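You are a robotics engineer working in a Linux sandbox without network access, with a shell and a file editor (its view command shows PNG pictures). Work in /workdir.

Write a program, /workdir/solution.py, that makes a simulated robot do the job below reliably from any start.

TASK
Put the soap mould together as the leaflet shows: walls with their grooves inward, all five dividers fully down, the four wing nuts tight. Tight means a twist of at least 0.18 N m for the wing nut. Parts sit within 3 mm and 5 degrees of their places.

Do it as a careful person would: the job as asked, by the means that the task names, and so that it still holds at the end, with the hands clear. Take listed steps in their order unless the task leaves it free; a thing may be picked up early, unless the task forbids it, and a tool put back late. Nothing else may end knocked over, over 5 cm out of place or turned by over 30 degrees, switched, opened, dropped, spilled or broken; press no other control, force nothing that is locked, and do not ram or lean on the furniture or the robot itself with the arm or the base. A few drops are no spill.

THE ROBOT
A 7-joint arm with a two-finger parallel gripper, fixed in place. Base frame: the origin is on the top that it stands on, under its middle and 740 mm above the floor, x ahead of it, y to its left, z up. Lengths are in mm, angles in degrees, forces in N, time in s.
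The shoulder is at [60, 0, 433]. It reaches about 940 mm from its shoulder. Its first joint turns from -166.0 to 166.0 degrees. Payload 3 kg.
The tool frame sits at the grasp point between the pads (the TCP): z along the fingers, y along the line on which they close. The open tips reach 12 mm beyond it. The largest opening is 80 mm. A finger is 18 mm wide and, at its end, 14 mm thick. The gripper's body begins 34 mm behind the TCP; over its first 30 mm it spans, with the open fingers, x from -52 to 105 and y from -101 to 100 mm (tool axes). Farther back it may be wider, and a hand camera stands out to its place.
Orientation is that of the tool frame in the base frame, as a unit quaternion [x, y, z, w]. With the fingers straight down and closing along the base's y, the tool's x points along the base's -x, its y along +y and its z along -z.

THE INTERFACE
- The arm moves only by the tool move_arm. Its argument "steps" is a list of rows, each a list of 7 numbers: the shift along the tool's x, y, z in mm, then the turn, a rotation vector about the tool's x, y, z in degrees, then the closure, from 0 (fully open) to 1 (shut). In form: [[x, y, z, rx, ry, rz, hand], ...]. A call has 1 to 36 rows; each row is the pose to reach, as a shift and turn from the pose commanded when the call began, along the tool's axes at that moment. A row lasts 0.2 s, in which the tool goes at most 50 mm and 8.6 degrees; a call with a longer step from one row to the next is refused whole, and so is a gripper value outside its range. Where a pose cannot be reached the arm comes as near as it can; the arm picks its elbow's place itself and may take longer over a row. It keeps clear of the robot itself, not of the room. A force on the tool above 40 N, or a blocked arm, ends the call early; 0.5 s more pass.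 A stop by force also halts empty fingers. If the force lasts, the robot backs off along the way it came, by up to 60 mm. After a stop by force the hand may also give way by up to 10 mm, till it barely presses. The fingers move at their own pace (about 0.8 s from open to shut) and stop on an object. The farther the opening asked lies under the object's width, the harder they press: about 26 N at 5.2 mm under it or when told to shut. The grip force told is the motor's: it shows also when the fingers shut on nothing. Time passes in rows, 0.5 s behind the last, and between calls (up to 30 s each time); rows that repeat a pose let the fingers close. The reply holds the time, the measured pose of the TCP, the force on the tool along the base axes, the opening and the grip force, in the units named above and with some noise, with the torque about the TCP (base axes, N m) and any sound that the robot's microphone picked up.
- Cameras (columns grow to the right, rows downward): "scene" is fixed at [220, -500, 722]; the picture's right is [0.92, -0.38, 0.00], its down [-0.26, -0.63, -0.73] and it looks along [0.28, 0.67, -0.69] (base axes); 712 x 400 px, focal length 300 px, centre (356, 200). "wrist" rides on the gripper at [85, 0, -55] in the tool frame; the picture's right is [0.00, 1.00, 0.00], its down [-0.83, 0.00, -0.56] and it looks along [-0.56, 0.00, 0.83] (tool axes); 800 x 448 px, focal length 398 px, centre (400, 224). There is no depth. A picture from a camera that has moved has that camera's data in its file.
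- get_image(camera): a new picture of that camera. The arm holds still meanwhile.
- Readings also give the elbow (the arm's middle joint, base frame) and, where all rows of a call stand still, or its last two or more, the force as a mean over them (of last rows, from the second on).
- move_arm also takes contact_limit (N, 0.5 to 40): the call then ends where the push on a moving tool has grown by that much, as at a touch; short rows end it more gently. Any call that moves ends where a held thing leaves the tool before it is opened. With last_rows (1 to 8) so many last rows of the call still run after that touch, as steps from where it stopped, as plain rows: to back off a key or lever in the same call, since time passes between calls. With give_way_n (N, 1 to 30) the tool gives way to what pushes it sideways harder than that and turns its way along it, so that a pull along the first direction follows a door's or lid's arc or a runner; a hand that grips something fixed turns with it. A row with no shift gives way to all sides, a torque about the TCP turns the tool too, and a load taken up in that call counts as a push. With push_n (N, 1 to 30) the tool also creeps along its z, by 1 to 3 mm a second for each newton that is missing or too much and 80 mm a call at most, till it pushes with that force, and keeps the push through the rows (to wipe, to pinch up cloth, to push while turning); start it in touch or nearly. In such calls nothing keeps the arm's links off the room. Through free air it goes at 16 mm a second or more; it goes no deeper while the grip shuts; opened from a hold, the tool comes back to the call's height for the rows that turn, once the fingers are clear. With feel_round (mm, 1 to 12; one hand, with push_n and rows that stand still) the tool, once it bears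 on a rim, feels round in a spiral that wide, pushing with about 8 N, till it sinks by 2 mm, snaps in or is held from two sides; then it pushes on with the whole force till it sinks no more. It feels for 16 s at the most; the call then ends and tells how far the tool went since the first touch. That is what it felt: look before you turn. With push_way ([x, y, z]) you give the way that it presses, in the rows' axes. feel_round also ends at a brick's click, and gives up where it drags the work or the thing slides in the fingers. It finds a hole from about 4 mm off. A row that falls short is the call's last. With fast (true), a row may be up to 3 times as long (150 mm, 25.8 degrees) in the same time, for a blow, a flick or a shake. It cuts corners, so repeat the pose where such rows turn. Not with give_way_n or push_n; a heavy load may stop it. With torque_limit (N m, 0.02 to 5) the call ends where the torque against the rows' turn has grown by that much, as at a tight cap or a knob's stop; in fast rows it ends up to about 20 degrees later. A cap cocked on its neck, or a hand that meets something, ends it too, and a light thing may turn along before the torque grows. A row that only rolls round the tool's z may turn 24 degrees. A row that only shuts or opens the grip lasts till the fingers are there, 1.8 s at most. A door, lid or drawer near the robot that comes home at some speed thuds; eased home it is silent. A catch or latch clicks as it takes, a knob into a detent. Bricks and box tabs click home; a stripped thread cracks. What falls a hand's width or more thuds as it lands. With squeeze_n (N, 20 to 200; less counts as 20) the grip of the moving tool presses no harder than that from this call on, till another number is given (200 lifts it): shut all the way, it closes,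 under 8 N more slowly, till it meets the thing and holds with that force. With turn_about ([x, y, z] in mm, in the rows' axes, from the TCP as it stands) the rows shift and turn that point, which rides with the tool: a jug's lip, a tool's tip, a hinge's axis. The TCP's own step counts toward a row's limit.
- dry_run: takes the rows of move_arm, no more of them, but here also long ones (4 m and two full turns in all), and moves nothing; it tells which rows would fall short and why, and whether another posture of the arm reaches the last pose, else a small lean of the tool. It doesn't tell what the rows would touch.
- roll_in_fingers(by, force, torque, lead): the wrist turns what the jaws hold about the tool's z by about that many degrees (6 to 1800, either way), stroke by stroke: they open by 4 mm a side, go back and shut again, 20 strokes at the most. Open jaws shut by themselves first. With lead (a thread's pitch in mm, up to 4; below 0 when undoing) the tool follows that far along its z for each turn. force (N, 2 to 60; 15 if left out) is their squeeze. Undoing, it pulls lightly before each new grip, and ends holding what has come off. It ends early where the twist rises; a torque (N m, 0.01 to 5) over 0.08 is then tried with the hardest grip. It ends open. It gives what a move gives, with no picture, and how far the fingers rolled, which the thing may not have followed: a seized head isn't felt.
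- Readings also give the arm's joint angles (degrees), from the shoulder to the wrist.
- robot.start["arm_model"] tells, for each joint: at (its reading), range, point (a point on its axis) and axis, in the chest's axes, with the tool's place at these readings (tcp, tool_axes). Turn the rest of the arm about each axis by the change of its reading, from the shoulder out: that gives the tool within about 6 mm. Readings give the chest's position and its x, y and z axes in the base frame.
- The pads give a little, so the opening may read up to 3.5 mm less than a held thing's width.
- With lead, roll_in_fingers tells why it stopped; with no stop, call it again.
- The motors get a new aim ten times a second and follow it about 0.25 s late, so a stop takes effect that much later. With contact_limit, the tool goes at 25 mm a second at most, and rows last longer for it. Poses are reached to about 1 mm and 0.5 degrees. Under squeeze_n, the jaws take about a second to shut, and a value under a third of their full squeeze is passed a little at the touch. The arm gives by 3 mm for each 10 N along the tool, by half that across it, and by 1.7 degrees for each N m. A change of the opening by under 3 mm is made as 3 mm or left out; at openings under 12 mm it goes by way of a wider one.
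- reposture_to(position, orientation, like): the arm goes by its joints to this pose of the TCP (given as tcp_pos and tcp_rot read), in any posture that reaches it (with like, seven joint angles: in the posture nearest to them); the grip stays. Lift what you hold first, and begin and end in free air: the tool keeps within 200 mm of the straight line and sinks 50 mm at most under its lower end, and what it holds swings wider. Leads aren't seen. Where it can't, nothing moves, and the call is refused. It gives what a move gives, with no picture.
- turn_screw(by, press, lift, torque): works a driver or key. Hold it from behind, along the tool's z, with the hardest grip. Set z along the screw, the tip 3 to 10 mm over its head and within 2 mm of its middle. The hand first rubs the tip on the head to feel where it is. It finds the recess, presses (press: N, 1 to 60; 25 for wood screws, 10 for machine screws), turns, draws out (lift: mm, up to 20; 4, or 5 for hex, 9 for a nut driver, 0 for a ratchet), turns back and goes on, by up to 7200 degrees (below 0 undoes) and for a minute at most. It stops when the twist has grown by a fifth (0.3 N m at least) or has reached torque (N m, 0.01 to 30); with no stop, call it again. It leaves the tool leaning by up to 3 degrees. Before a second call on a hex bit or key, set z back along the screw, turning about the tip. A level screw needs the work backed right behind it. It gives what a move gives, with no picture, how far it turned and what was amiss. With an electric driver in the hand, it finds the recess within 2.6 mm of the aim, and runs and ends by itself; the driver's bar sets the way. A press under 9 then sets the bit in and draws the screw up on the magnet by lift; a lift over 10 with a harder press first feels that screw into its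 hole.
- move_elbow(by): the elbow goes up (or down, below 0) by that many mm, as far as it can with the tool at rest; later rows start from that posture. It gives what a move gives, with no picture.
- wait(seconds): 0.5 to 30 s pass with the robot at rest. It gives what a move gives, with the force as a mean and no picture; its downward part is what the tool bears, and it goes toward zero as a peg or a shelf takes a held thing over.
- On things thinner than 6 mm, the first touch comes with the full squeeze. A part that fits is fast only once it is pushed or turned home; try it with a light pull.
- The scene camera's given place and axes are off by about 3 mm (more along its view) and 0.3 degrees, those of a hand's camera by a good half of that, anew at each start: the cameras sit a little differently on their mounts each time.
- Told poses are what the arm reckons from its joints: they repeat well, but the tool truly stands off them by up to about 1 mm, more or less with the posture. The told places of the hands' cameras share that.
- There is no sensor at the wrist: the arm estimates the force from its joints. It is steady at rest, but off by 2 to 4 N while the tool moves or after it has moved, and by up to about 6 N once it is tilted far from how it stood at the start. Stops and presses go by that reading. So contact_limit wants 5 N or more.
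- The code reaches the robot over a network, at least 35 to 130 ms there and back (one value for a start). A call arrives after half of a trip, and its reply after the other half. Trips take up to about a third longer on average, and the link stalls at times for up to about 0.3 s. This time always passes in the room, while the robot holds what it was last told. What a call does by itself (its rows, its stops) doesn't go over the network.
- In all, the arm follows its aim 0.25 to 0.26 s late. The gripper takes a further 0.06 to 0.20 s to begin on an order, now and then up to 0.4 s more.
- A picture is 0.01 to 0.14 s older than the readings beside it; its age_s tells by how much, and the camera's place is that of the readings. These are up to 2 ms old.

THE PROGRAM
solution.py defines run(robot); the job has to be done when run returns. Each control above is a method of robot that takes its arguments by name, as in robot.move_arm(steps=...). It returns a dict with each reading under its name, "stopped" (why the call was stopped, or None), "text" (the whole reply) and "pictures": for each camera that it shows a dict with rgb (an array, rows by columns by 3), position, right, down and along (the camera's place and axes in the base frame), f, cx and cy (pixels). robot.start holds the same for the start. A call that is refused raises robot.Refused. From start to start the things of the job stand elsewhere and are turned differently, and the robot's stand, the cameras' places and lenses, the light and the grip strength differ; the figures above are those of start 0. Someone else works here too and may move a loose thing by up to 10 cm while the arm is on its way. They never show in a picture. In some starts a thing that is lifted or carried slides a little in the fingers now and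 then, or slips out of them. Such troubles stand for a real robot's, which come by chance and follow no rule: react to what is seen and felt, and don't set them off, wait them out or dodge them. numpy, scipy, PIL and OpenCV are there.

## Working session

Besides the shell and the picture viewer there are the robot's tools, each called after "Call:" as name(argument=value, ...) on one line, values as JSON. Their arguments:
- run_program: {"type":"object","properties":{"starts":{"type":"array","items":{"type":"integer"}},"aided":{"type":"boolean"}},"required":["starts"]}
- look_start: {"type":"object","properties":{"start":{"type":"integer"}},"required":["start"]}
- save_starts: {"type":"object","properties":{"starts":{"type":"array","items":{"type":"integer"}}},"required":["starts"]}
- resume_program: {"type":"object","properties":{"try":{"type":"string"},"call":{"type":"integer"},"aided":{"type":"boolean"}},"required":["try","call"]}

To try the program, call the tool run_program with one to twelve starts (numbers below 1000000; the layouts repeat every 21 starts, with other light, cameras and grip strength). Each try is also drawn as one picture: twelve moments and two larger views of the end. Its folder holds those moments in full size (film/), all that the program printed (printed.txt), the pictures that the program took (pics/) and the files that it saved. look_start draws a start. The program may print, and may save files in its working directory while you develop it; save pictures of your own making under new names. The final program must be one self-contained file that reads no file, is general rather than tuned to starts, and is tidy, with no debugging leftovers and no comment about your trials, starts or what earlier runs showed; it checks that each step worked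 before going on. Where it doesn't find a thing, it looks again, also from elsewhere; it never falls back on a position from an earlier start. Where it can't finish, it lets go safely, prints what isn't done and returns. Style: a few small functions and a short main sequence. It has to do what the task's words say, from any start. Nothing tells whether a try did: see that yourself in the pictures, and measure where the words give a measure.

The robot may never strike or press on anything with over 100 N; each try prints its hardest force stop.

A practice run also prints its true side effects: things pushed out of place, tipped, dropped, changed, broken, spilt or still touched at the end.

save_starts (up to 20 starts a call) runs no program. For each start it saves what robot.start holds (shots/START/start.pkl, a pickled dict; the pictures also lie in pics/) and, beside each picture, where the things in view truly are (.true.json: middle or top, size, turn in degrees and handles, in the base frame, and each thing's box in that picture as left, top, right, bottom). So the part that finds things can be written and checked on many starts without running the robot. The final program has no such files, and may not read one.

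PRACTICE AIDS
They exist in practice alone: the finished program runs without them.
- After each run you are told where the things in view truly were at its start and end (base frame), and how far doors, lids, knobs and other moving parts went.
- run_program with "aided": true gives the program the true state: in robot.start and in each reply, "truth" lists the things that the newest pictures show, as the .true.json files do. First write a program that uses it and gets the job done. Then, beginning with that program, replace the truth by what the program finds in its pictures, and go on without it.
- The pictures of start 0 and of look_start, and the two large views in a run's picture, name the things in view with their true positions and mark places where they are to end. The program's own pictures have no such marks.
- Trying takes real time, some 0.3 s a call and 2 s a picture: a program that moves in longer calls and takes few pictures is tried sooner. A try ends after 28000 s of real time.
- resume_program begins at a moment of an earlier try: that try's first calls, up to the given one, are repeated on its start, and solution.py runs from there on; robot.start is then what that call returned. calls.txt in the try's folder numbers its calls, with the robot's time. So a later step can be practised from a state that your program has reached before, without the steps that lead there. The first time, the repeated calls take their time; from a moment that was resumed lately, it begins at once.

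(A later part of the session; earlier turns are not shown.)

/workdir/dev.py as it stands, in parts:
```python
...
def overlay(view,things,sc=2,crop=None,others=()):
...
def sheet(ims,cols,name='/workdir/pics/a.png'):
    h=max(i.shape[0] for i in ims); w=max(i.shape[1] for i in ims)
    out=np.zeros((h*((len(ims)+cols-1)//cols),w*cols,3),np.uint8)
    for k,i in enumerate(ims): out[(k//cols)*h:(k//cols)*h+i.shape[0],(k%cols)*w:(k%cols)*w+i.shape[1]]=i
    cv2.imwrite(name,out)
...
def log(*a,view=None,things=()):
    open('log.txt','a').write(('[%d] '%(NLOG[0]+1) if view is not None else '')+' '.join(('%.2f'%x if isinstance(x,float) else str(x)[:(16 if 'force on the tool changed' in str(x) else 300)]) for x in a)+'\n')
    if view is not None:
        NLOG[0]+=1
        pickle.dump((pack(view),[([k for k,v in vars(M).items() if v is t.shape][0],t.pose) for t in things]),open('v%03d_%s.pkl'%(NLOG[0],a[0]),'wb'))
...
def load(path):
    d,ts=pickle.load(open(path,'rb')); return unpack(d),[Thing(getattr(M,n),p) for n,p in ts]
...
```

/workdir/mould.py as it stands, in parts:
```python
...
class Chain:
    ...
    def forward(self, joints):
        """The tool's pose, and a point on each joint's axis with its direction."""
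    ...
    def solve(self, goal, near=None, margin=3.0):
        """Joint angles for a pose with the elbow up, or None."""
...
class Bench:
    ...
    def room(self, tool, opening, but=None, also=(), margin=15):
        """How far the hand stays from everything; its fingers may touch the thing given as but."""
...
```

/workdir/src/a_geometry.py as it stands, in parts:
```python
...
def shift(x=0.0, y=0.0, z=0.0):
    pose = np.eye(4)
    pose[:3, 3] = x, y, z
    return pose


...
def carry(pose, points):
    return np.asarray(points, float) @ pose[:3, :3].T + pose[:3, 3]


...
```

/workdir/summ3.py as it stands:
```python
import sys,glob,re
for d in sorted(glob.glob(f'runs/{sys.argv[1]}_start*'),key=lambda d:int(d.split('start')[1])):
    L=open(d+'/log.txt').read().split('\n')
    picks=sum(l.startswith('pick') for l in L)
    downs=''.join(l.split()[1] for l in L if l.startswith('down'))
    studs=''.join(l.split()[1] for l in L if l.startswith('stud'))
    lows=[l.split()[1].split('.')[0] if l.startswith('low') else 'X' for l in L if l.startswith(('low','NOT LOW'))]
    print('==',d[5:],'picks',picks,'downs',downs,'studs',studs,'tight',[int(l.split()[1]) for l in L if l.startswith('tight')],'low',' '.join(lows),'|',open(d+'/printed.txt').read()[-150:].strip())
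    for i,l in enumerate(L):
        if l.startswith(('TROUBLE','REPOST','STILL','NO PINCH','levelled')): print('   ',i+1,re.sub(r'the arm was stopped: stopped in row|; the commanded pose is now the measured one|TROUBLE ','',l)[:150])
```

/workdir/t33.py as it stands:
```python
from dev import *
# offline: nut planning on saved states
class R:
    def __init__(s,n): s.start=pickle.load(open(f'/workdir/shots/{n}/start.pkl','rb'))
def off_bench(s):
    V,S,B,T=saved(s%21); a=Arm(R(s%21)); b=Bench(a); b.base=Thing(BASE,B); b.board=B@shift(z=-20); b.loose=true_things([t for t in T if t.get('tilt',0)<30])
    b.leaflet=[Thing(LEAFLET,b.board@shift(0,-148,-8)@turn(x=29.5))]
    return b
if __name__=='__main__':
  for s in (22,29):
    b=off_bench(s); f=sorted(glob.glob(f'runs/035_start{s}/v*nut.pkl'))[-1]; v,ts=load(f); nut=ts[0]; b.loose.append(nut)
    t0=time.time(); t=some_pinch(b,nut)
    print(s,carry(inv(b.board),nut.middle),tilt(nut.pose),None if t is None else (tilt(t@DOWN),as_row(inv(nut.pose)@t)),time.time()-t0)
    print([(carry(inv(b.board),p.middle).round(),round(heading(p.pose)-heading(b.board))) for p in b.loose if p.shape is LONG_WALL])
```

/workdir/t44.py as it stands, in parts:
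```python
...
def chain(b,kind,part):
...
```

Call:
run_program(starts=[44,49,50,51,52,53,54,55,56,57,58,59])

```text
start 44: the program ran to its end; ended at 2036 s after 984 calls; force stops 0; side effects: none; picture: runs/047_start44/film.png
truly, at the start (base frame, mm): long wall middle [900.0, 5.0, 13.0], turned 79.0 degrees; end wall middle [245.0, -137.0, 31.0], turned 180.0 degrees; long wall middle [776.0, -34.0, 31.0], turned -83.0 degrees; end wall middle [245.0, -185.0, 31.0], turned 180.0 degrees; long divider middle [718.0, -75.0, 39.0], turned -90.0 degrees; long divider middle [673.0, -75.0, 39.0], turned -90.0 degrees; cross divider middle [245.0, -89.0, 39.0], turned 180.0 degrees; cross divider middle [245.0, -44.0, 39.0], turned 180.0 degrees; cross divider middle [245.0, 1.0, 39.0], turned 180.0 degrees; wing nut middle [510.0, 75.0, 14.0], turned 83.0 degrees; wing nut middle [707.0, 71.0, 13.0], turned -121.0 degrees; wing nut middle [640.0, 77.0, 13.0], turned 102.0 degrees; wing nut middle [439.0, 34.0, 13.0], turned -115.0 degrees; mould base middle [500.0, -105.0, 48.0], turned 180.0 degrees; soap mould board middle [500.0, -50.0, 10.0], turned 180.0 degrees
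truly, at the end (base frame, mm): long wall middle [502.0, -34.0, 50.0], turned 179.0 degrees; end wall middle [600.0, -107.0, 51.0], turned 89.0 degrees; long wall middle [499.0, -178.0, 50.0], turned -1.0 degrees; end wall middle [402.0, -105.0, 51.0], turned -91.0 degrees; long divider middle [501.0, -85.0, 59.0], turned 179.0 degrees; long divider middle [501.0, -128.0, 59.0], turned 179.0 degrees; cross divider middle [501.0, -106.0, 59.0], turned -91.0 degrees; cross divider middle [549.0, -106.0, 59.0], turned -91.0 degrees; cross divider middle [453.0, -105.0, 59.0], turned -91.0 degrees; wing nut middle [387.0, -178.0, 81.0], turned -4.0 degrees; wing nut middle [611.0, -182.0, 81.0], turned 3.0 degrees; wing nut middle [614.0, -34.0, 81.0], turned 6.0 degrees; wing nut middle [390.0, -30.0, 81.0], turned 15.0 degrees; soap mould board middle [501.0, -50.0, 10.0], turned -180.0 degrees; mould base middle [500.0, -106.0, 48.0], turned 179.0 degrees; leaflet middle [503.0, -412.0, 133.0], turned -178.0 degrees
The mould is together.

start 49: the program ran to its end; ended at 1669 s after 837 calls; force stops 0; side effects: none; picture: runs/047_start49/film.png
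truly, at the start (base frame, mm): long wall middle [875.0, 225.0, 31.0], turned -90.0 degrees; end wall middle [295.0, 163.0, 31.0], turned -180.0 degrees; long wall middle [820.0, 225.0, 31.0], turned -90.0 degrees; end wall middle [295.0, 115.0, 31.0], turned -180.0 degrees; long divider middle [768.0, 225.0, 39.0], turned -90.0 degrees; long divider middle [723.0, 225.0, 39.0], turned -90.0 degrees; cross divider middle [295.0, 211.0, 39.0], turned 180.0 degrees; cross divider middle [295.0, 256.0, 39.0], turned -180.0 degrees; cross divider middle [295.0, 301.0, 39.0], turned -180.0 degrees; wing nut middle [483.0, 388.0, 14.0], turned 18.0 degrees; wing nut middle [566.0, 339.0, 14.0], turned 104.0 degrees; wing nut middle [582.0, 407.0, 12.0], turned -115.0 degrees; wing nut middle [549.0, 398.0, 13.0], turned 80.0 degrees; leaflet middle [499.0, -92.0, 133.0], turned -178.0 degrees; mould base middle [550.0, 195.0, 48.0], turned 180.0 degrees; soap mould board middle [550.0, 250.0, 10.0], turned -180.0 degrees
truly, at the end (base frame, mm): long wall middle [552.0, 263.0, 50.0], turned 180.0 degrees; end wall middle [652.0, 192.0, 51.0], turned 90.0 degrees; long wall middle [553.0, 119.0, 50.0], turned 0.0 degrees; end wall middle [454.0, 190.0, 51.0], turned -90.0 degrees; long divider middle [553.0, 212.0, 59.0], turned -180.0 degrees; long divider middle [554.0, 169.0, 59.0], turned -180.0 degrees; cross divider middle [553.0, 191.0, 59.0], turned -90.0 degrees; cross divider middle [601.0, 191.0, 59.0], turned -90.0 degrees; cross divider middle [505.0, 191.0, 59.0], turned -90.0 degrees; wing nut middle [664.0, 118.0, 81.0], turned -175.0 degrees; wing nut middle [665.0, 266.0, 81.0], turned -154.0 degrees; wing nut middle [440.0, 118.0, 81.0], turned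 22.0 degrees; wing nut middle [441.0, 266.0, 81.0], turned 42.0 degrees; soap mould board middle [551.0, 251.0, 10.0], turned -180.0 degrees; mould base middle [553.0, 192.0, 48.0], turned 180.0 degrees; leaflet middle [499.0, -92.0, 133.0], turned -178.0 degrees
The mould is together.

start 50: the program ran to its end; ended at 1648 s after 821 calls; force stops 0; side effects: none; picture: runs/047_start50/film.png
truly, at the start (base frame, mm): long wall middle [853.0, 245.0, 31.0], turned 104.0 degrees; end wall middle [245.0, 163.0, 31.0], turned 180.0 degrees; long wall middle [770.0, 225.0, 31.0], turned -90.0 degrees; end wall middle [245.0, 115.0, 31.0], turned 180.0 degrees; long divider middle [718.0, 225.0, 39.0], turned -90.0 degrees; long divider middle [673.0, 225.0, 39.0], turned -90.0 degrees; cross divider middle [245.0, 211.0, 39.0], turned 180.0 degrees; cross divider middle [245.0, 256.0, 39.0], turned -180.0 degrees; cross divider middle [245.0, 301.0, 39.0], turned -180.0 degrees; wing nut middle [397.0, 369.0, 14.0], turned -162.0 degrees; wing nut middle [600.0, 319.0, 14.0], turned 161.0 degrees; wing nut middle [386.0, 323.0, 13.0], turned 32.0 degrees; wing nut middle [517.0, 391.0, 13.0], turned -177.0 degrees; leaflet middle [507.0, -79.0, 133.0], turned 170.0 degrees; mould base middle [500.0, 195.0, 48.0], turned 180.0 degrees; soap mould board middle [500.0, 250.0, 10.0], turned -180.0 degrees
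truly, at the end (base frame, mm): long wall middle [506.0, 272.0, 50.0], turned 178.0 degrees; end wall middle [603.0, 197.0, 51.0], turned 88.0 degrees; long wall middle [502.0, 128.0, 50.0], turned -2.0 degrees; end wall middle [406.0, 204.0, 51.0], turned -92.0 degrees; long divider middle [505.0, 222.0, 59.0], turned 178.0 degrees; long divider middle [504.0, 179.0, 59.0], turned 178.0 degrees; cross divider middle [505.0, 201.0, 59.0], turned -92.0 degrees; cross divider middle [553.0, 199.0, 59.0], turned -92.0 degrees; cross divider middle [457.0, 202.0, 59.0], turned -91.0 degrees; wing nut middle [395.0, 278.0, 81.0], turned 60.0 degrees; wing nut middle [618.0, 270.0, 81.0], turned -140.0 degrees; wing nut middle [614.0, 123.0, 81.0], turned -140.0 degrees; wing nut middle [390.0, 130.0, 81.0], turned 47.0 degrees; soap mould board middle [501.0, 250.0, 10.0], turned -180.0 degrees; mould base middle [504.0, 200.0, 48.0], turned 178.0 degrees; leaflet middle [507.0, -79.0, 133.0], turned 170.0 degrees
The mould is together.

start 51: the program ran to its end; ended at 1929 s after 929 calls; force stops 0; side effects: none; picture: runs/047_start51/film.png
truly, at the start (base frame, mm): long wall middle [825.0, 318.0, 31.0], turned 98.0 degrees; end wall middle [245.0, 163.0, 31.0], turned 180.0 degrees; long wall middle [770.0, 225.0, 31.0], turned -90.0 degrees; end wall middle [245.0, 115.0, 31.0], turned 180.0 degrees; long divider middle [718.0, 225.0, 39.0], turned -90.0 degrees; long divider middle [673.0, 225.0, 39.0], turned -90.0 degrees; cross divider middle [245.0, 211.0, 39.0], turned 180.0 degrees; cross divider middle [245.0, 256.0, 39.0], turned -180.0 degrees; cross divider middle [245.0, 301.0, 39.0], turned -180.0 degrees; wing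 nut middle [484.0, 418.0, 7.0], turned 10.0 degrees; wing nut middle [360.0, 403.0, 14.0], turned 46.0 degrees; wing nut middle [619.0, 344.0, 13.0], turned 108.0 degrees; wing nut middle [471.0, 331.0, 13.0], turned -115.0 degrees; mould base middle [500.0, 195.0, 48.0], turned 180.0 degrees; soap mould board middle [500.0, 250.0, 10.0], turned -180.0 degrees
truly, at the end (base frame, mm): long wall middle [503.0, 265.0, 50.0], turned -180.0 degrees; end wall middle [602.0, 193.0, 51.0], turned 90.0 degrees; long wall middle [503.0, 120.0, 50.0], turned 0.0 degrees; end wall middle [405.0, 192.0, 51.0], turned -90.0 degrees; long divider middle [504.0, 213.0, 59.0], turned -180.0 degrees; long divider middle [504.0, 170.0, 59.0], turned -180.0 degrees; cross divider middle [503.0, 191.0, 59.0], turned -90.0 degrees; cross divider middle [551.0, 192.0, 59.0], turned -90.0 degrees; cross divider middle [455.0, 192.0, 59.0], turned -90.0 degrees; wing nut middle [391.0, 118.0, 81.0], turned 47.0 degrees; wing nut middle [390.0, 266.0, 81.0], turned -123.0 degrees; wing nut middle [615.0, 120.0, 81.0], turned 35.0 degrees; wing nut middle [614.0, 267.0, 81.0], turned 39.0 degrees; soap mould board middle [501.0, 250.0, 10.0], turned -180.0 degrees; mould base middle [503.0, 193.0, 48.0], turned -180.0 degrees; leaflet middle [440.0, -87.0, 133.0], turned -179.0 degrees
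Not done: 1 of the wing nuts (the mould is not where it was).

start 52: the program ran to its end; ended at 1790 s after 867 calls; force stops 0; side effects: none; picture: runs/047_start52/film.png
truly, at the start (base frame, mm): long wall middle [850.0, 244.0, 31.0], turned -84.0 degrees; end wall middle [245.0, 163.0, 31.0], turned 180.0 degrees; long wall middle [770.0, 225.0, 31.0], turned -90.0 degrees; end wall middle [245.0, 115.0, 31.0], turned 180.0 degrees; long divider middle [718.0, 225.0, 39.0], turned -90.0 degrees; long divider middle [673.0, 225.0, 39.0], turned -90.0 degrees; cross divider middle [245.0, 211.0, 39.0], turned 180.0 degrees; cross divider middle [245.0, 256.0, 39.0], turned -180.0 degrees; cross divider middle [245.0, 301.0, 39.0], turned -180.0 degrees; wing nut middle [463.0, 400.0, 14.0], turned 2.0 degrees; wing nut middle [485.0, 312.0, 14.0], turned 11.0 degrees; wing nut middle [627.0, 380.0, 13.0], turned -46.0 degrees; wing nut middle [563.0, 402.0, 13.0], turned -166.0 degrees; mould base middle [500.0, 195.0, 48.0], turned 180.0 degrees; soap mould board middle [500.0, 250.0, 10.0], turned -180.0 degrees
truly, at the end (base frame, mm): long wall middle [510.0, 271.0, 50.0], turned 178.0 degrees; end wall middle [606.0, 196.0, 51.0], turned 88.0 degrees; long wall middle [505.0, 127.0, 50.0], turned -2.0 degrees; end wall middle [409.0, 202.0, 51.0], turned -92.0 degrees; long divider middle [509.0, 221.0, 59.0], turned 178.0 degrees; long divider middle [508.0, 178.0, 59.0], turned 178.0 degrees; cross divider middle [508.0, 199.0, 59.0], turned -92.0 degrees; cross divider middle [556.0, 197.0, 59.0], turned -92.0 degrees; cross divider middle [460.0, 201.0, 59.0], turned -92.0 degrees; wing nut middle [397.0, 277.0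, 81.0], turned 68.0 degrees; wing nut middle [616.0, 122.0, 81.0], turned 36.0 degrees; wing nut middle [621.0, 270.0, 81.0], turned -141.0 degrees; wing nut middle [393.0, 129.0, 81.0], turned 35.0 degrees; soap mould board middle [501.0, 251.0, 10.0], turned -180.0 degrees; mould base middle [507.0, 199.0, 48.0], turned 178.0 degrees; leaflet middle [479.0, -141.0, 133.0], turned 173.0 degrees
The mould is together.

start 53: the program ran to its end; ended at 2078 s after 990 calls; force stops 2, the hardest at 40 N; side effects: none; picture: runs/047_start53/film.png
truly, at the start (base frame, mm): long wall middle [825.0, 225.0, 31.0], turned -90.0 degrees; end wall middle [245.0, 163.0, 31.0], turned -180.0 degrees; long wall middle [770.0, 225.0, 31.0], turned -90.0 degrees; end wall middle [245.0, 115.0, 31.0], turned -180.0 degrees; long divider middle [718.0, 225.0, 39.0], turned -90.0 degrees; long divider middle [673.0, 225.0, 39.0], turned -90.0 degrees; cross divider middle [245.0, 211.0, 39.0], turned 180.0 degrees; cross divider middle [245.0, 256.0, 39.0], turned -180.0 degrees; cross divider middle [245.0, 301.0, 39.0], turned -180.0 degrees; wing nut middle [422.0, 358.0, 14.0], turned -96.0 degrees; wing nut middle [479.0, 379.0, 14.0], turned 109.0 degrees; wing nut middle [608.0, 354.0, 13.0], turned 1.0 degrees; wing nut middle [298.0, 402.0, 13.0], turned -123.0 degrees
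truly, at the end (base frame, mm): long wall middle [507.0, 270.0, 51.0], turned 178.0 degrees; long wall middle [502.0, 126.0, 50.0], turned -2.0 degrees; end wall middle [406.0, 201.0, 51.0], turned -92.0 degrees; long divider middle [505.0, 219.0, 59.0], turned 178.0 degrees; long divider middle [504.0, 176.0, 59.0], turned 178.0 degrees; cross divider middle [505.0, 198.0, 59.0], turned -92.0 degrees; cross divider middle [457.0, 199.0, 59.0], turned -92.0 degrees; wing nut middle [624.0, 381.0, 14.0], turned -165.0 degrees; wing nut middle [389.0, 128.0, 81.0], turned 47.0 degrees; soap mould board middle [502.0, 251.0, 10.0], turned -180.0 degrees; mould base middle [504.0, 198.0, 48.0], turned 178.0 degrees; leaflet middle [542.0, -54.0, 133.0], turned -174.0 degrees
ENOUGH

start 54: the program ran to its end; ended at 2089 s after 994 calls; force stops 0; side effects: none; picture: runs/047_start54/film.png
truly, at the start (base frame, mm): long wall middle [875.0, 175.0, 31.0], turned -90.0 degrees; end wall middle [295.0, 113.0, 31.0], turned 180.0 degrees; long wall middle [824.0, 197.0, 31.0], turned 90.0 degrees; end wall middle [295.0, 65.0, 31.0], turned 180.0 degrees; long divider middle [768.0, 175.0, 39.0], turned -90.0 degrees; long divider middle [723.0, 175.0, 39.0], turned -90.0 degrees; cross divider middle [295.0, 161.0, 39.0], turned 180.0 degrees; cross divider middle [295.0, 206.0, 39.0], turned -180.0 degrees; cross divider middle [295.0, 251.0, 39.0], turned -180.0 degrees; wing nut middle [776.0, 321.0, 14.0], turned -11.0 degrees; wing nut middle [419.0, 326.0, 14.0], turned 147.0 degrees; wing nut middle [510.0, 296.0, 13.0], turned 97.0 degrees; wing nut middle [623.0, 326.0, 13.0], turned -62.0 degrees
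truly, at the end (base frame, mm): long wall middle [555.0, 217.0, 50.0], turned 180.0 degrees; end wall middle [654.0, 144.0, 51.0], turned 90.0 degrees; long wall middle [555.0, 73.0, 50.0], turned 0.0 degrees; end wall middle [457.0, 145.0, 51.0], turned -90.0 degrees; long divider middle [556.0, 166.0, 59.0], turned 180.0 degrees; long divider middle [556.0, 123.0, 59.0], turned 180.0 degrees; cross divider middle [555.0, 144.0, 59.0], turned -90.0 degrees; cross divider middle [604.0, 145.0, 59.0], turned -90.0 degrees; cross divider middle [508.0, 145.0, 59.0], turned -90.0 degrees; wing nut middle [667.0, 218.0, 81.0], turned -137.0 degrees; wing nut middle [442.0, 71.0, 81.0], turned 35.0 degrees; wing nut middle [443.0, 219.0, 81.0], turned -133.0 degrees; wing nut middle [666.0, 70.0, 81.0], turned -150.0 degrees; soap mould board middle [551.0, 201.0, 10.0], turned -180.0 degrees; mould base middle [554.0, 145.0, 48.0], turned 180.0 degrees; leaflet middle [487.0, -133.0, 133.0], turned -176.0 degrees
The mould is together.

start 55: the program ran to its end; ended at 1731 s after 810 calls; force stops 0; side effects: none; picture: runs/047_start55/film.png
truly, at the start (base frame, mm): long wall middle [857.0, 196.0, 31.0], turned -73.0 degrees; end wall middle [245.0, 163.0, 31.0], turned 180.0 degrees; long wall middle [770.0, 225.0, 31.0], turned -90.0 degrees; end wall middle [245.0, 115.0, 31.0], turned 180.0 degrees; long divider middle [718.0, 225.0, 39.0], turned -90.0 degrees; long divider middle [673.0, 225.0, 39.0], turned -90.0 degrees; cross divider middle [245.0, 211.0, 39.0], turned 180.0 degrees; cross divider middle [245.0, 256.0, 39.0], turned -180.0 degrees; cross divider middle [245.0, 301.0, 39.0], turned -180.0 degrees; wing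 nut middle [528.0, 344.0, 14.0], turned -94.0 degrees; wing nut middle [402.0, 388.0, 14.0], turned 80.0 degrees; wing nut middle [579.0, 397.0, 13.0], turned -43.0 degrees; wing nut middle [526.0, 392.0, 13.0], turned 177.0 degrees; mould base middle [500.0, 195.0, 48.0], turned 180.0 degrees; soap mould board middle [500.0, 250.0, 10.0], turned -180.0 degrees; leaflet middle [452.0, -83.0, 133.0], turned 173.0 degrees
truly, at the end (base frame, mm): long wall middle [503.0, 268.0, 50.0], turned 180.0 degrees; end wall middle [602.0, 195.0, 51.0], turned 90.0 degrees; long wall middle [502.0, 124.0, 50.0], turned -1.0 degrees; end wall middle [405.0, 196.0, 51.0], turned -90.0 degrees; long divider middle [503.0, 218.0, 59.0], turned 180.0 degrees; long divider middle [503.0, 175.0, 59.0], turned 180.0 degrees; cross divider middle [503.0, 196.0, 59.0], turned -90.0 degrees; cross divider middle [551.0, 196.0, 59.0], turned -90.0 degrees; cross divider middle [455.0, 196.0, 59.0], turned -90.0 degrees; wing nut middle [614.0, 121.0, 81.0], turned -138.0 degrees; wing nut middle [391.0, 271.0, 81.0], turned 67.0 degrees; wing nut middle [615.0, 269.0, 81.0], turned -133.0 degrees; soap mould board middle [501.0, 251.0, 10.0], turned -180.0 degrees; mould base middle [502.0, 196.0, 48.0], turned 180.0 degrees; leaflet middle [452.0, -83.0, 133.0], turned 173.0 degrees
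The mould is together.

start 56: the program ran to its end; ended at 1605 s after 801 calls; force stops 0; side effects: none; picture: runs/047_start56/film.png
truly, at the start (base frame, mm): long wall middle [903.0, 160.0, 31.0], turned 93.0 degrees; end wall middle [295.0, 113.0, 31.0], turned 180.0 degrees; long wall middle [839.0, 236.0, 31.0], turned 91.0 degrees; end wall middle [295.0, 65.0, 31.0], turned 180.0 degrees; long divider middle [768.0, 175.0, 39.0], turned -90.0 degrees; long divider middle [723.0, 175.0, 39.0], turned -90.0 degrees; cross divider middle [295.0, 161.0, 39.0], turned 180.0 degrees; cross divider middle [295.0, 206.0, 39.0], turned 180.0 degrees; cross divider middle [295.0, 251.0, 39.0], turned 180.0 degrees; wing nut middle [390.0, 332.0, 14.0], turned 100.0 degrees; wing nut middle [499.0, 269.0, 14.0], turned -17.0 degrees; wing nut middle [450.0, 357.0, 12.0], turned -136.0 degrees; wing nut middle [700.0, 323.0, 13.0], turned 0.0 degrees; mould base middle [550.0, 145.0, 48.0], turned 180.0 degrees; leaflet middle [490.0, -114.0, 133.0], turned -174.0 degrees; soap mould board middle [550.0, 200.0, 10.0], turned 180.0 degrees
truly, at the end (base frame, mm): long wall middle [556.0, 215.0, 50.0], turned 178.0 degrees; end wall middle [651.0, 139.0, 51.0], turned 88.0 degrees; long wall middle [550.0, 72.0, 50.0], turned -2.0 degrees; end wall middle [454.0, 148.0, 51.0], turned -92.0 degrees; long divider middle [554.0, 165.0, 59.0], turned 177.0 degrees; long divider middle [552.0, 122.0, 59.0], turned 178.0 degrees; cross divider middle [553.0, 144.0, 59.0], turned -92.0 degrees; cross divider middle [601.0, 142.0, 59.0], turned -92.0 degrees; cross divider middle [505.0, 146.0, 59.0], turned -92.0 degrees; wing nut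 middle [661.0, 65.0, 81.0], turned 27.0 degrees; wing nut middle [443.0, 222.0, 81.0], turned 50.0 degrees; wing nut middle [437.0, 74.0, 81.0], turned -154.0 degrees; wing nut middle [667.0, 213.0, 81.0], turned -143.0 degrees; soap mould board middle [551.0, 201.0, 10.0], turned -180.0 degrees; mould base middle [552.0, 144.0, 48.0], turned 178.0 degrees; leaflet middle [490.0, -114.0, 133.0], turned -174.0 degrees
The mould is together.

start 57: the program ran to its end; ended at 1548 s after 761 calls; force stops 0; side effects: none; picture: runs/047_start57/film.png
truly, at the start (base frame, mm): long wall middle [614.0, -617.0, 30.0], turned -166.0 degrees; end wall middle [76.0, -270.0, 31.0], turned 135.0 degrees; long wall middle [492.0, -597.0, 31.0], turned -135.0 degrees; end wall middle [43.0, -304.0, 31.0], turned 135.0 degrees; long divider middle [455.0, -561.0, 39.0], turned -135.0 degrees; long divider middle [423.0, -529.0, 39.0], turned -135.0 degrees; cross divider middle [110.0, -236.0, 39.0], turned 135.0 degrees; cross divider middle [142.0, -204.0, 39.0], turned 135.0 degrees; cross divider middle [174.0, -172.0, 39.0], turned 135.0 degrees; wing nut middle [516.0, -416.0, 14.0], turned 132.0 degrees; wing nut middle [378.0, -251.0, 14.0], turned 41.0 degrees; wing nut middle [384.0, -302.0, 13.0], turned 177.0 degrees; wing nut middle [437.0, -333.0, 13.0], turned -144.0 degrees; mould base middle [279.0, -428.0, 48.0], turned 135.0 degrees; soap mould board middle [318.0, -389.0, 10.0], turned 135.0 degrees
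truly, at the end (base frame, mm): long wall middle [331.0, -378.0, 50.0], turned 135.0 degrees; end wall middle [350.0, -499.0, 51.0], turned 45.0 degrees; long wall middle [229.0, -480.0, 50.0], turned -45.0 degrees; end wall middle [210.0, -360.0, 51.0], turned -135.0 degrees; long divider middle [295.0, -414.0, 59.0], turned 135.0 degrees; long divider middle [265.0, -445.0, 59.0], turned 135.0 degrees; cross divider middle [280.0, -429.0, 59.0], turned 45.0 degrees; cross divider middle [314.0, -463.0, 59.0], turned 45.0 degrees; cross divider middle [246.0, -396.0, 59.0], turned 45.0 degrees; wing nut middle [411.0, -456.0, 81.0], turned -42.0 degrees; wing nut middle [148.0, -401.0, 81.0], turned -60.0 degrees; wing nut middle [254.0, -297.0, 81.0], turned -40.0 degrees; wing nut middle [305.0, -560.0, 81.0], turned -42.0 degrees; mould base middle [280.0, -428.0, 48.0], turned 135.0 degrees; soap mould board middle [320.0, -390.0, 10.0], turned 135.0 degrees; leaflet middle [62.0, -676.0, 133.0], turned 138.0 degrees
The mould is together.

start 58: the program ran to its end; ended at 1611 s after 780 calls; force stops 0; side effects: none; picture: runs/047_start58/film.png
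truly, at the start (base frame, mm): long wall middle [721.0, -436.0, 31.0], turned -133.0 degrees; end wall middle [324.0, -23.0, 31.0], turned 135.0 degrees; long wall middle [739.0, -350.0, 31.0], turned -135.0 degrees; end wall middle [290.0, -57.0, 31.0], turned 135.0 degrees; long divider middle [702.0, -313.0, 39.0], turned -135.0 degrees; long divider middle [670.0, -281.0, 39.0], turned -135.0 degrees; cross divider middle [358.0, 11.0, 39.0], turned 135.0 degrees; cross divider middle [390.0, 43.0, 39.0], turned 135.0 degrees; cross divider middle [421.0, 75.0, 39.0], turned 135.0 degrees; wing nut middle [710.0, -126.0, 14.0], turned -42.0 degrees; wing nut middle [758.0, -152.0, 14.0], turned -37.0 degrees; wing nut middle [533.0, 47.0, 13.0], turned 134.0 degrees; wing nut middle [751.0, -102.0, 12.0], turned 61.0 degrees; mould base middle [527.0, -180.0, 48.0], turned 135.0 degrees; soap mould board middle [566.0, -141.0, 10.0], turned 135.0 degrees; leaflet middle [320.0, -406.0, 133.0], turned 136.0 degrees
truly, at the end (base frame, mm): long wall middle [582.0, -131.0, 50.0], turned 133.0 degrees; end wall middle [596.0, -253.0, 51.0], turned 43.0 degrees; long wall middle [477.0, -229.0, 50.0], turned -47.0 degrees; end wall middle [462.0, -109.0, 51.0], turned -137.0 degrees; long divider middle [545.0, -166.0, 59.0], turned 133.0 degrees; long divider middle [514.0, -196.0, 59.0], turned 133.0 degrees; cross divider middle [529.0, -181.0, 59.0], turned 43.0 degrees; cross divider middle [562.0, -216.0, 59.0], turned 43.0 degrees; cross divider middle [496.0, -146.0, 59.0], turned 43.0 degrees; wing nut middle [551.0, -312.0, 81.0], turned -13.0 degrees; wing nut middle [659.0, -211.0, 81.0], turned -180.0 degrees; wing nut middle [506.0, -47.0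, 81.0], turned 7.0 degrees; wing nut middle [398.0, -148.0, 81.0], turned -9.0 degrees; soap mould board middle [567.0, -142.0, 10.0], turned 135.0 degrees; mould base middle [529.0, -180.0, 48.0], turned 133.0 degrees; leaflet middle [320.0, -406.0, 133.0], turned 136.0 degrees
The mould is together.

start 59: the program ran to its end; ended at 3312 s after 1827 calls; force stops 1, the hardest at 40 N; side effects: none; picture: runs/047_start59/film.png
truly, at the start (base frame, mm): long wall middle [899.0, 172.0, 31.0], turned 91.0 degrees; end wall middle [295.0, 113.0, 31.0], turned 180.0 degrees; long wall middle [820.0, 175.0, 31.0], turned -90.0 degrees; end wall middle [295.0, 65.0, 31.0], turned 180.0 degrees; long divider middle [768.0, 175.0, 39.0], turned -90.0 degrees; long divider middle [723.0, 175.0, 39.0], turned -90.0 degrees; cross divider middle [295.0, 161.0, 39.0], turned 180.0 degrees; cross divider middle [295.0, 206.0, 39.0], turned -180.0 degrees; cross divider middle [295.0, 251.0, 39.0], turned -180.0 degrees; wing nut middle [494.0, 289.0, 14.0], turned -55.0 degrees; wing nut middle [513.0, 356.0, 12.0], turned -106.0 degrees; wing nut middle [461.0, 355.0, 13.0], turned -56.0 degrees; wing nut middle [693.0, 300.0, 13.0], turned 88.0 degrees
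truly, at the end (base frame, mm): long wall middle [554.0, 223.0, 51.0], turned 177.0 degrees; end wall middle [648.0, 145.0, 51.0], turned 87.0 degrees; long wall middle [546.0, 79.0, 51.0], turned -3.0 degrees; end wall middle [452.0, 156.0, 51.0], turned -93.0 degrees; long divider middle [551.0, 173.0, 59.0], turned 177.0 degrees; long divider middle [549.0, 130.0, 59.0], turned 177.0 degrees; cross divider middle [550.0, 151.0, 59.0], turned -93.0 degrees; cross divider middle [598.0, 148.0, 59.0], turned -93.0 degrees; wing nut middle [494.0, 290.0, 14.0], turned -55.0 degrees; wing nut middle [665.0, 219.0, 81.0], turned 27.0 degrees; wing nut middle [427.0, 316.0, 17.0], turned 0.0 degrees; wing nut middle [693.0, 300.0, 13.0], turned 88.0 degrees; soap mould board middle [551.0, 200.0, 10.0], turned 180.0 degrees; mould base middle [549.0, 151.0, 48.0], turned 177.0 degrees
ENOUGH
```

```bash
cd /workdir; python summ3.py 047 | cut -c1-170
```

```text
== 047_start44 picks 9 downs 0000012340000 studs 0000 tight [11, 11, 11, 11] low 86 [-0 58 [ 58 [ 43 [-0 73 [ 88 [ 58 40 [-0 58 [-0 [ 73 X 118 | The mould is together.
    81 stand_nuts  6: the held thing left the tool 505.10 [452.4  68.7  58.7] 0.00
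    204 levelled [-0.56  0.3  -1.51 -0.06 -0.55  0.16] [3.1, 0.9, 0.4]
    213 levelled [-1.01 -0.37  0.59 -0.04  0.6   0.19] [1.5, -0.9, 0.6]
    225 levelled [-0.58  0.19 -2.65 -0.28 -0.43 -0.36] [2.3, -0.3, 1.5]
    234 levelled [-0.65  0.3   0.76 -0.17  0.7  -0.12] [2.1, -0.8, -0.3]
== 047_start49 picks 6 downs 000000000 studs 010100 tight [11, 11, 11, 0, 11] low 47 [-0 41 [ 58 [ 73 [ 103 [0 58 [-0 73 103 73 58 | The mould is together.
    203 fasten the mould is not where it was 1385.70 [662.6 120.9 118. ] 41.90
== 047_start50 picks 6 downs 0010000000 studs 00100 tight [11, 0, 11, 11, 11] low 73 [ 58 [ 86 [-0 58 [ 56 [-0 58 [ 73 74 119 58 | The mould is together.
    176 fasten the mould is not where it was 962.80 [616.2 271.7 117.2] 42.20
== 047_start51 picks 7 downs 000000000 studs 00001 tight [11, 11, 11, 11] low 62 [-0 58 [ 58 [ 55 [-0 58 [-0 72 [ 58 [-0 73 103 103 73 | Not done: 1 of the wing nuts (the
    178 fasten the mould is not where it was 961.10 [612.3 268.3 119.1] 42.20
    184 fasten the mould is not where it was 1030.80 [611.7 269.8 128.5] 80.00
    190 fasten the mould is not where it was 1097.60 [612.  269.6 128.9] 80.00
    196 fasten the mould is not where it was 1164.30 [612.1 269.4 128.2] 80.00
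    202 fasten the mould is not where it was 1231.40 [611.9 269.8 128.8] 80.00
    208 fasten the mould is not where it was 1298.10 [611.9 269.5 128.2] 80.00
== 047_start52 picks 6 downs 001230000000 studs 012000 tight [11, 0, 11, 0, 11, 11] low 73 [-0 103 [ 86 [-0 58 [-0 71 [-0 58 [-0 74 103 118 58 | The mould is together.
    188 fasten the mould is not where it was 1015.40 [614.1 271.1 118.9] 42.10
    209 fasten the mould is not where it was 1298.00 [393.4 127.4 118.9] 42.80
== 047_start53 picks 12 downs 001230000000 studs 00101 tight [11, 0, 11, 11] low 43 [ 58 [ 58 [-0 73 103 70 [ 58 [-0 88 88 | ENOUGH
    46 stand_nuts the arm was stop 292.90 [417.5 359.2  58.9] 43.80
    65 stand_nuts the arm was stop 385.50 [417.3 359.5  58.5] 43.80
    84 stand_nuts the arm was stop 482.40 [417.2 359.6  59.1] 43.80
    103 stand_nuts  1: the force on the tool passed its limit at 40 N (the readings are from after the stop) 572.20 [418.2 359.7  60.2] 43.80
    122 stand_nuts  1: the force on the tool passed its limit at 40 N (the readings are from after the stop) 661.60 [417.2 359.6  59.7] 43.80
    141 stand_nuts the arm was stop 754.20 [417.6 358.9  59.7] 43.80
    251 place  7: the held thing left the tool 1143.70 [245.3 300.9 136.6] 0.00
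    282 fasten the mould is not where it was 1451.20 [614.6 268.8 119.7] 42.30
    348 fasten  10: the held thing left the tool 2075.50 [624.4 354.8  88.7] 0.00
== 047_start54 picks 7 downs 0000001000 studs 001234010 tight [11, 11, 11, 11] low 118 [ 73 [-0 69 [-0 73 [-0 73 [-0 73 103 118 59 [ 55 [ 58 | The mould is together.
    57 stand_nuts  5: the held thing left the tool 348.90 [514.9 297.4  44.2] 0.00
    94 place  7: the held thing left the tool 539.10 [866.1 102.2 157.9] 0.00
    111 place  6: the held thing left the tool 622.10 [822.4 117.9 161.6] 0.00
    176 levelled [-0.17  0.23 -3.    0.19 -0.6   0.04] [0.2, -0.3, -1.5]
    279 fasten a wing nut has slipped in the fingers 1730.20 [441.2 218.9 127.1] 30.60
    280 STILL HELD
== 047_start55 picks 4 downs 0000000000 studs 001001 tight [11, 11, 11, 11] low X [ 73 [-0 73 [ 73 [-0 74 104 120 58 | The mould is together.
    123 place the cross divider is not down in its place 625.50 [499.8 194.9 160.1] 15.00
    208 fasten a part is not where it was 1461.50 [248.4 365.4  69. ] 45.10
== 047_start56 picks 6 downs 0010000000 studs 0123400120 tight [11, 11, 11, 11] low 77 [-0 58 [-0 58 [ 103 [ 73 [-0 73 [ 103 103 88 58 | The mould is together.
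== 047_start57 picks 6 downs 000000000 studs 001001 tight [11, 11, 11, 11] low 73 [-0 103 [-0 58 [-0 58 [ 43 [ 73 [-0 103 X 118 58 | The mould is together.
== 047_start58 picks 5 downs 001230000000 studs 01001201 tight [11, 11, 11, 11] low 47 [ 58 [-0 88 [-0 58 [-0 73 [ 73 73 88 43 | The mould is together.
== 047_start59 picks 51 downs 000000000 studs 0 tight [11, 0] low 32 [ 58 [ 73 [ 73 [-0 70 [-0 40 [-0 40 [ 40 [ 40 [ 40 [-0 70 [-0 70 [-0 70 [-0 70 [-0 70 [-0 40 [ 40 [ 4
    90 stand_nuts a wing nut does not stand up 479.30 [427.8 316.1 137.1] 28.30
    162 stand_nuts a wing nut does not stand up 828.70 [426.2 315.3 137.9] 28.30
    234 stand_nuts a wing nut does not stand up 1184.10 [427.2 316.1 137.9] 28.30
    306 stand_nuts a wing nut does not stand up 1558.50 [427.8 316.  137.6] 28.30
    378 stand_nuts a wing nut does not stand up 1924.00 [427.9 316.7 137.4] 28.30
    379 REPOSTURE [-120.8   17.8  142.5  134.6    3.6   90.8   25.2] [ 19.36 -13.93  -0.   134.5   10.65  91.98  16.87]
    451 stand_nuts a wing nut does not stand up 2283.00 [427.2 316.6 136.9] 28.30
    452 REPOSTURE [-119.9   18.2  141.9  134.8    3.2   90.6   25.8] [ 19.36 -13.94  -0.   134.51  10.66  91.96  16.84]
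    569 fasten the mould is not where it was 2855.40 [660.7 220.  117.6] 42.70
    575 fasten the mould is not where it was 2922.70 [664.4 220.7 128.3] 79.70
    641 fasten a wing nut does not stand up 3310.40 [425.8 315.7 137.6] 28.30
```

```bash
cd /workdir; sed -n '42,46p' runs/047_start53/log.txt | cut -c1-200; echo; sed -n '20,38p' runs/047_start59/log.txt | cut -c1-130; python - <<'EOF'
from dev import *
ims=[]
for d,k in (('047_start53',None),('047_start59',None)):
    L=open(f'runs/{d}/log.txt').read().split('\n'); n=46 if '53' in d else 90
    ks=[int(l[1:l.index(']')]) for l in L[:n] if l.startswith('[')][-2:]
    for k in ks:
        v,ts=load(glob.glob(f'runs/{d}/v{k:03d}_*')[0]); ims.append(overlay(v,ts[-1:],2,380))
sheet(ims,4)
EOF
```

```text
[8] nut 0.69 (array([-1.25,  3.08, -3.63]), np.float64(0.6017940739582724), np.float64(-0.007603441930786955))
[9] nut 0.67 (array([0.08, 0.6 , 0.14]), np.float64(98.57370895366314), np.float64(0.17750481929261558))
pick 44.00 19.59
[10] again 0.65 [ 0.25  0.4   0.31  0.35  0.1  -0.  ]
TROUBLE stand_nuts the arm was stop 292.90 [417.5 359.2  58.9] 43.80

touch 8.40 [-0.21  0.5  -8.1  -0.23  0.12 -0.05]
pinched 13.90 25.00
set down 141.91 0.27 [ 25.   144.76  20.09]
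low 32.67 20 86
lowered [ 0.07 -0.36 -0.02 -0.12 -0.15 -0.01] [-0.5, -0.4, 0.1]
[3] nut 0.60 (array([-7.05, -1.71, -7.47]), np.float64(99.55004557424859), np.float64(-0.1859397226852264))
pick 34.00 19.57
[4] again 0.60 [-0.26 -0.27 -0.09 -0.98  0.27  0.13]
touch 0.52 [-0.3  -0.1  -0.06  0.1   0.24  0.35]
pinched 30.50 24.90
set down 20.01 45.24 [ 25.   182.91   3.86]
low 58.73 28 39
lowered [ 0.12 -0.46 -0.24  0.1   0.13  0.04] [0.0, -0.5, 2.5]
[5] nut 0.62 (array([ 0.63,  3.1 , -3.44]), np.float64(0.7201512434918691), np.float64(0.0006977587328283863))
[6] nut 0.62 (array([-0.09, -0.14,  0.96]), np.float64(119.86018671905303), np.float64(0.053877708287384835))
pick 25.00 48.87
[7] again 0.66 [ 0.21 -0.48 -0.16 -0.91 -0.46 -0.15]
touch 0.22 [-0.08 -0.14 -0.43  0.28 -0.04 -0.35]
pinched 30.70 25.50
```

View /workdir/pics/a.png

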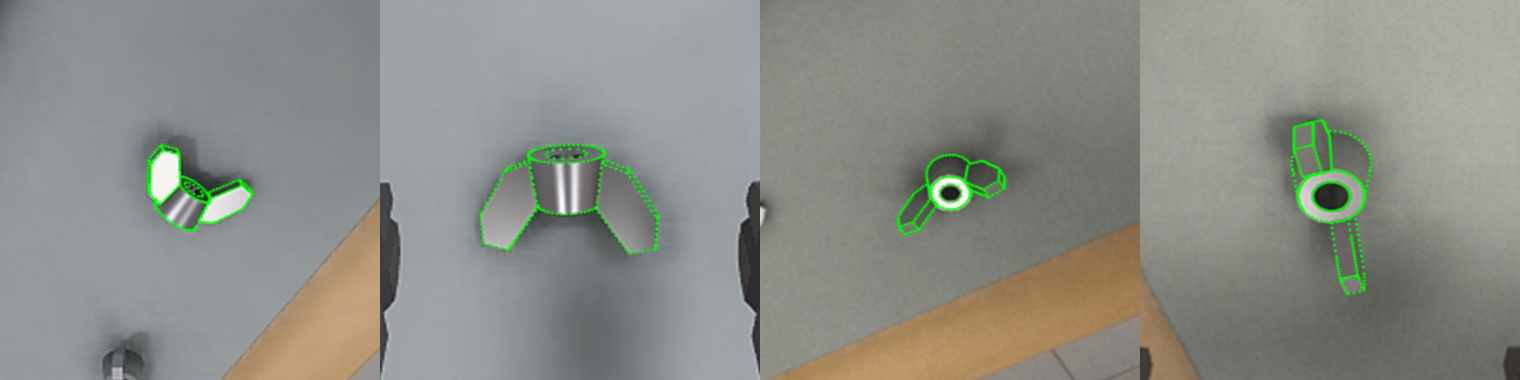

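```bash
cd /workdir; sed -n '46,66p' runs/047_start59/log.txt | cut -c1-110; python - <<'EOF'
import re
L=open('/workdir/runs/047_start53/calls.txt').read().split('\n')
k=[i for i,l in enumerate(L) if ' 29' in l][:1]
print('\n'.join(l[:260] for l in L if re.search(r'\b(28[5-9]|29[0-3])(\.\d)? s',l)) or '\n'.join(L[:3]))
EOF
grep -n "^mount" runs/047_start53/log.txt | head -2
```

```text
pinched 30.50 24.50
set down 20.01 47.81 [-125.    167.91    3.86]
low 73.68 27 23
lowered [-0.17 -0.22 -0.11 -0.09  0.12  0.19] [-0.3, -0.2, 0.5]
[10] nut 0.61 (array([ 0.67,  3.05, -3.2 ]), np.float64(0.3072325682718707), np.float64(-0.0037810575726513742
pick 0.00 -45.69
[11] again 0.65 [ 1.29 -0.21  0.97  0.07 -0.52 -0.2 ]
touch 0.50 [ 0.26 -0.82 -0.3  -0.11  0.01  0.45]
pinched 12.20 25.50
set down 0.01 0.50 [-125.   165.     1.5]
low 70.75 32 3
lowered [-0.17  0.36 -0.6  -0.03  0.04  0.1 ] [-1.2, 1.6, 0.4]
[12] nut 0.56 (array([-0.23,  0.45, -1.48]), np.float64(0.232691761186481), np.float64(-0.0004883016723701958)
pick 0.00 -34.77
[13] again 0.61 [ 0.59  0.11  1.36  0.42 -0.45  0.28]
touch 0.60 [ 0.    0.19 -0.4  -0.    0.   -0.14]
pinched 12.20 25.60
set down 0.01 0.36 [-125.   165.     1.5]
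low 40.91 3 2
lowered [-0.19  0.24  0.13 -0.14 -0.16 -0.02] [-1.4, -0.4, 0.6]
[14] nut 0.65 (array([ 0.14, -0.3 , -1.25]), np.float64(0.2829139576766711), np.float64(-0.00491304308949718))
136 285.0 s move_arm
137 289.6 s move_arm
138 290.4 s move_arm
139 291.4 s move_arm
140 291.4 s get_image
141 292.9 s move_arm
142 293.9 s move_arm
12:mount [-1.18  0.22  4.73 -0.09 -0.15 -0.01] [500.46 195.15  28.     0.02  -0.04  -0.04]
57:mount [-1.12  0.32  4.95 -0.09 -0.17  0.01] [500.54 195.09  28.    -0.    -0.03  -0.04]
```

```bash
cd /workdir; cat > t55.py <<'EOF'
from t33 import *
b=off_bench(53); v,ts=load(glob.glob('runs/047_start53/v010_*')[0]); t=v.tool
print('tool in board',carry(inv(b.board),t[:3,3]),'z',t[:3,2]@b.board[:3,:3],'x',t[:3,0]@b.board[:3,:3])
for dz in (0,-10,-45):
    p=shift(z=dz)@t; j=b.arm.chain.solve(p); pts=b.arm.chain.forward(j)[1]
    print(dz,'room',b.room(p,44),j,'wrist',carry(inv(b.board),pts[5]),'elbow',carry(inv(b.board),pts[3]))
EOF
python t55.py; grep -o "TROUBLE stand_nuts.*" runs/047_start53/log.txt | cut -c1-200 | head -4; ls runs/047_start53/film | head -20
```

```text
tool in board [-81.1 164.4  60.3] z [ 0.7  -0.08 -0.71] x [ 0.71 -0.08  0.7 ]
0 room 4.567239295327383 [  51.49   38.91    0.    127.23 -108.09   38.54  -18.94] wrist [-169.46  145.22  266.21] elbow [-276.67   10.54  619.28]
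-10 room -2.5631084282209855 [  51.55   40.57    0.    126.24 -108.81   38.77  -17.94] wrist [-168.96  146.63  256.55] elbow [-273.47   15.04  611.59]
-45 room 3.958051311916776 [  51.76   46.39    0.    122.52 -111.01   39.52  -14.83] wrist [-167.52  151.07  222.49] elbow [-263.41   29.41  583.46]
TROUBLE stand_nuts the arm was stop 292.90 [417.5 359.2  58.9] 43.80
TROUBLE stand_nuts the arm was stop 385.50 [417.3 359.5  58.5] 43.80
TROUBLE stand_nuts the arm was stop 482.40 [417.2 359.6  59.1] 43.80
TROUBLE stand_nuts the arm was stopped: stopped in row 1: the force on the tool passed its limit at 40 N (the readings are from after the stop); the commanded pose is now the measured one 572.20 [418.
00_0s.png
01_37s.png
02_123s.png
03_182s.png
04_290s.png
05_426s.png
06_733s.png
07_1015s.png
08_1276s.png
09_1519s.png
10_1870s.png
11_2078s.png
```

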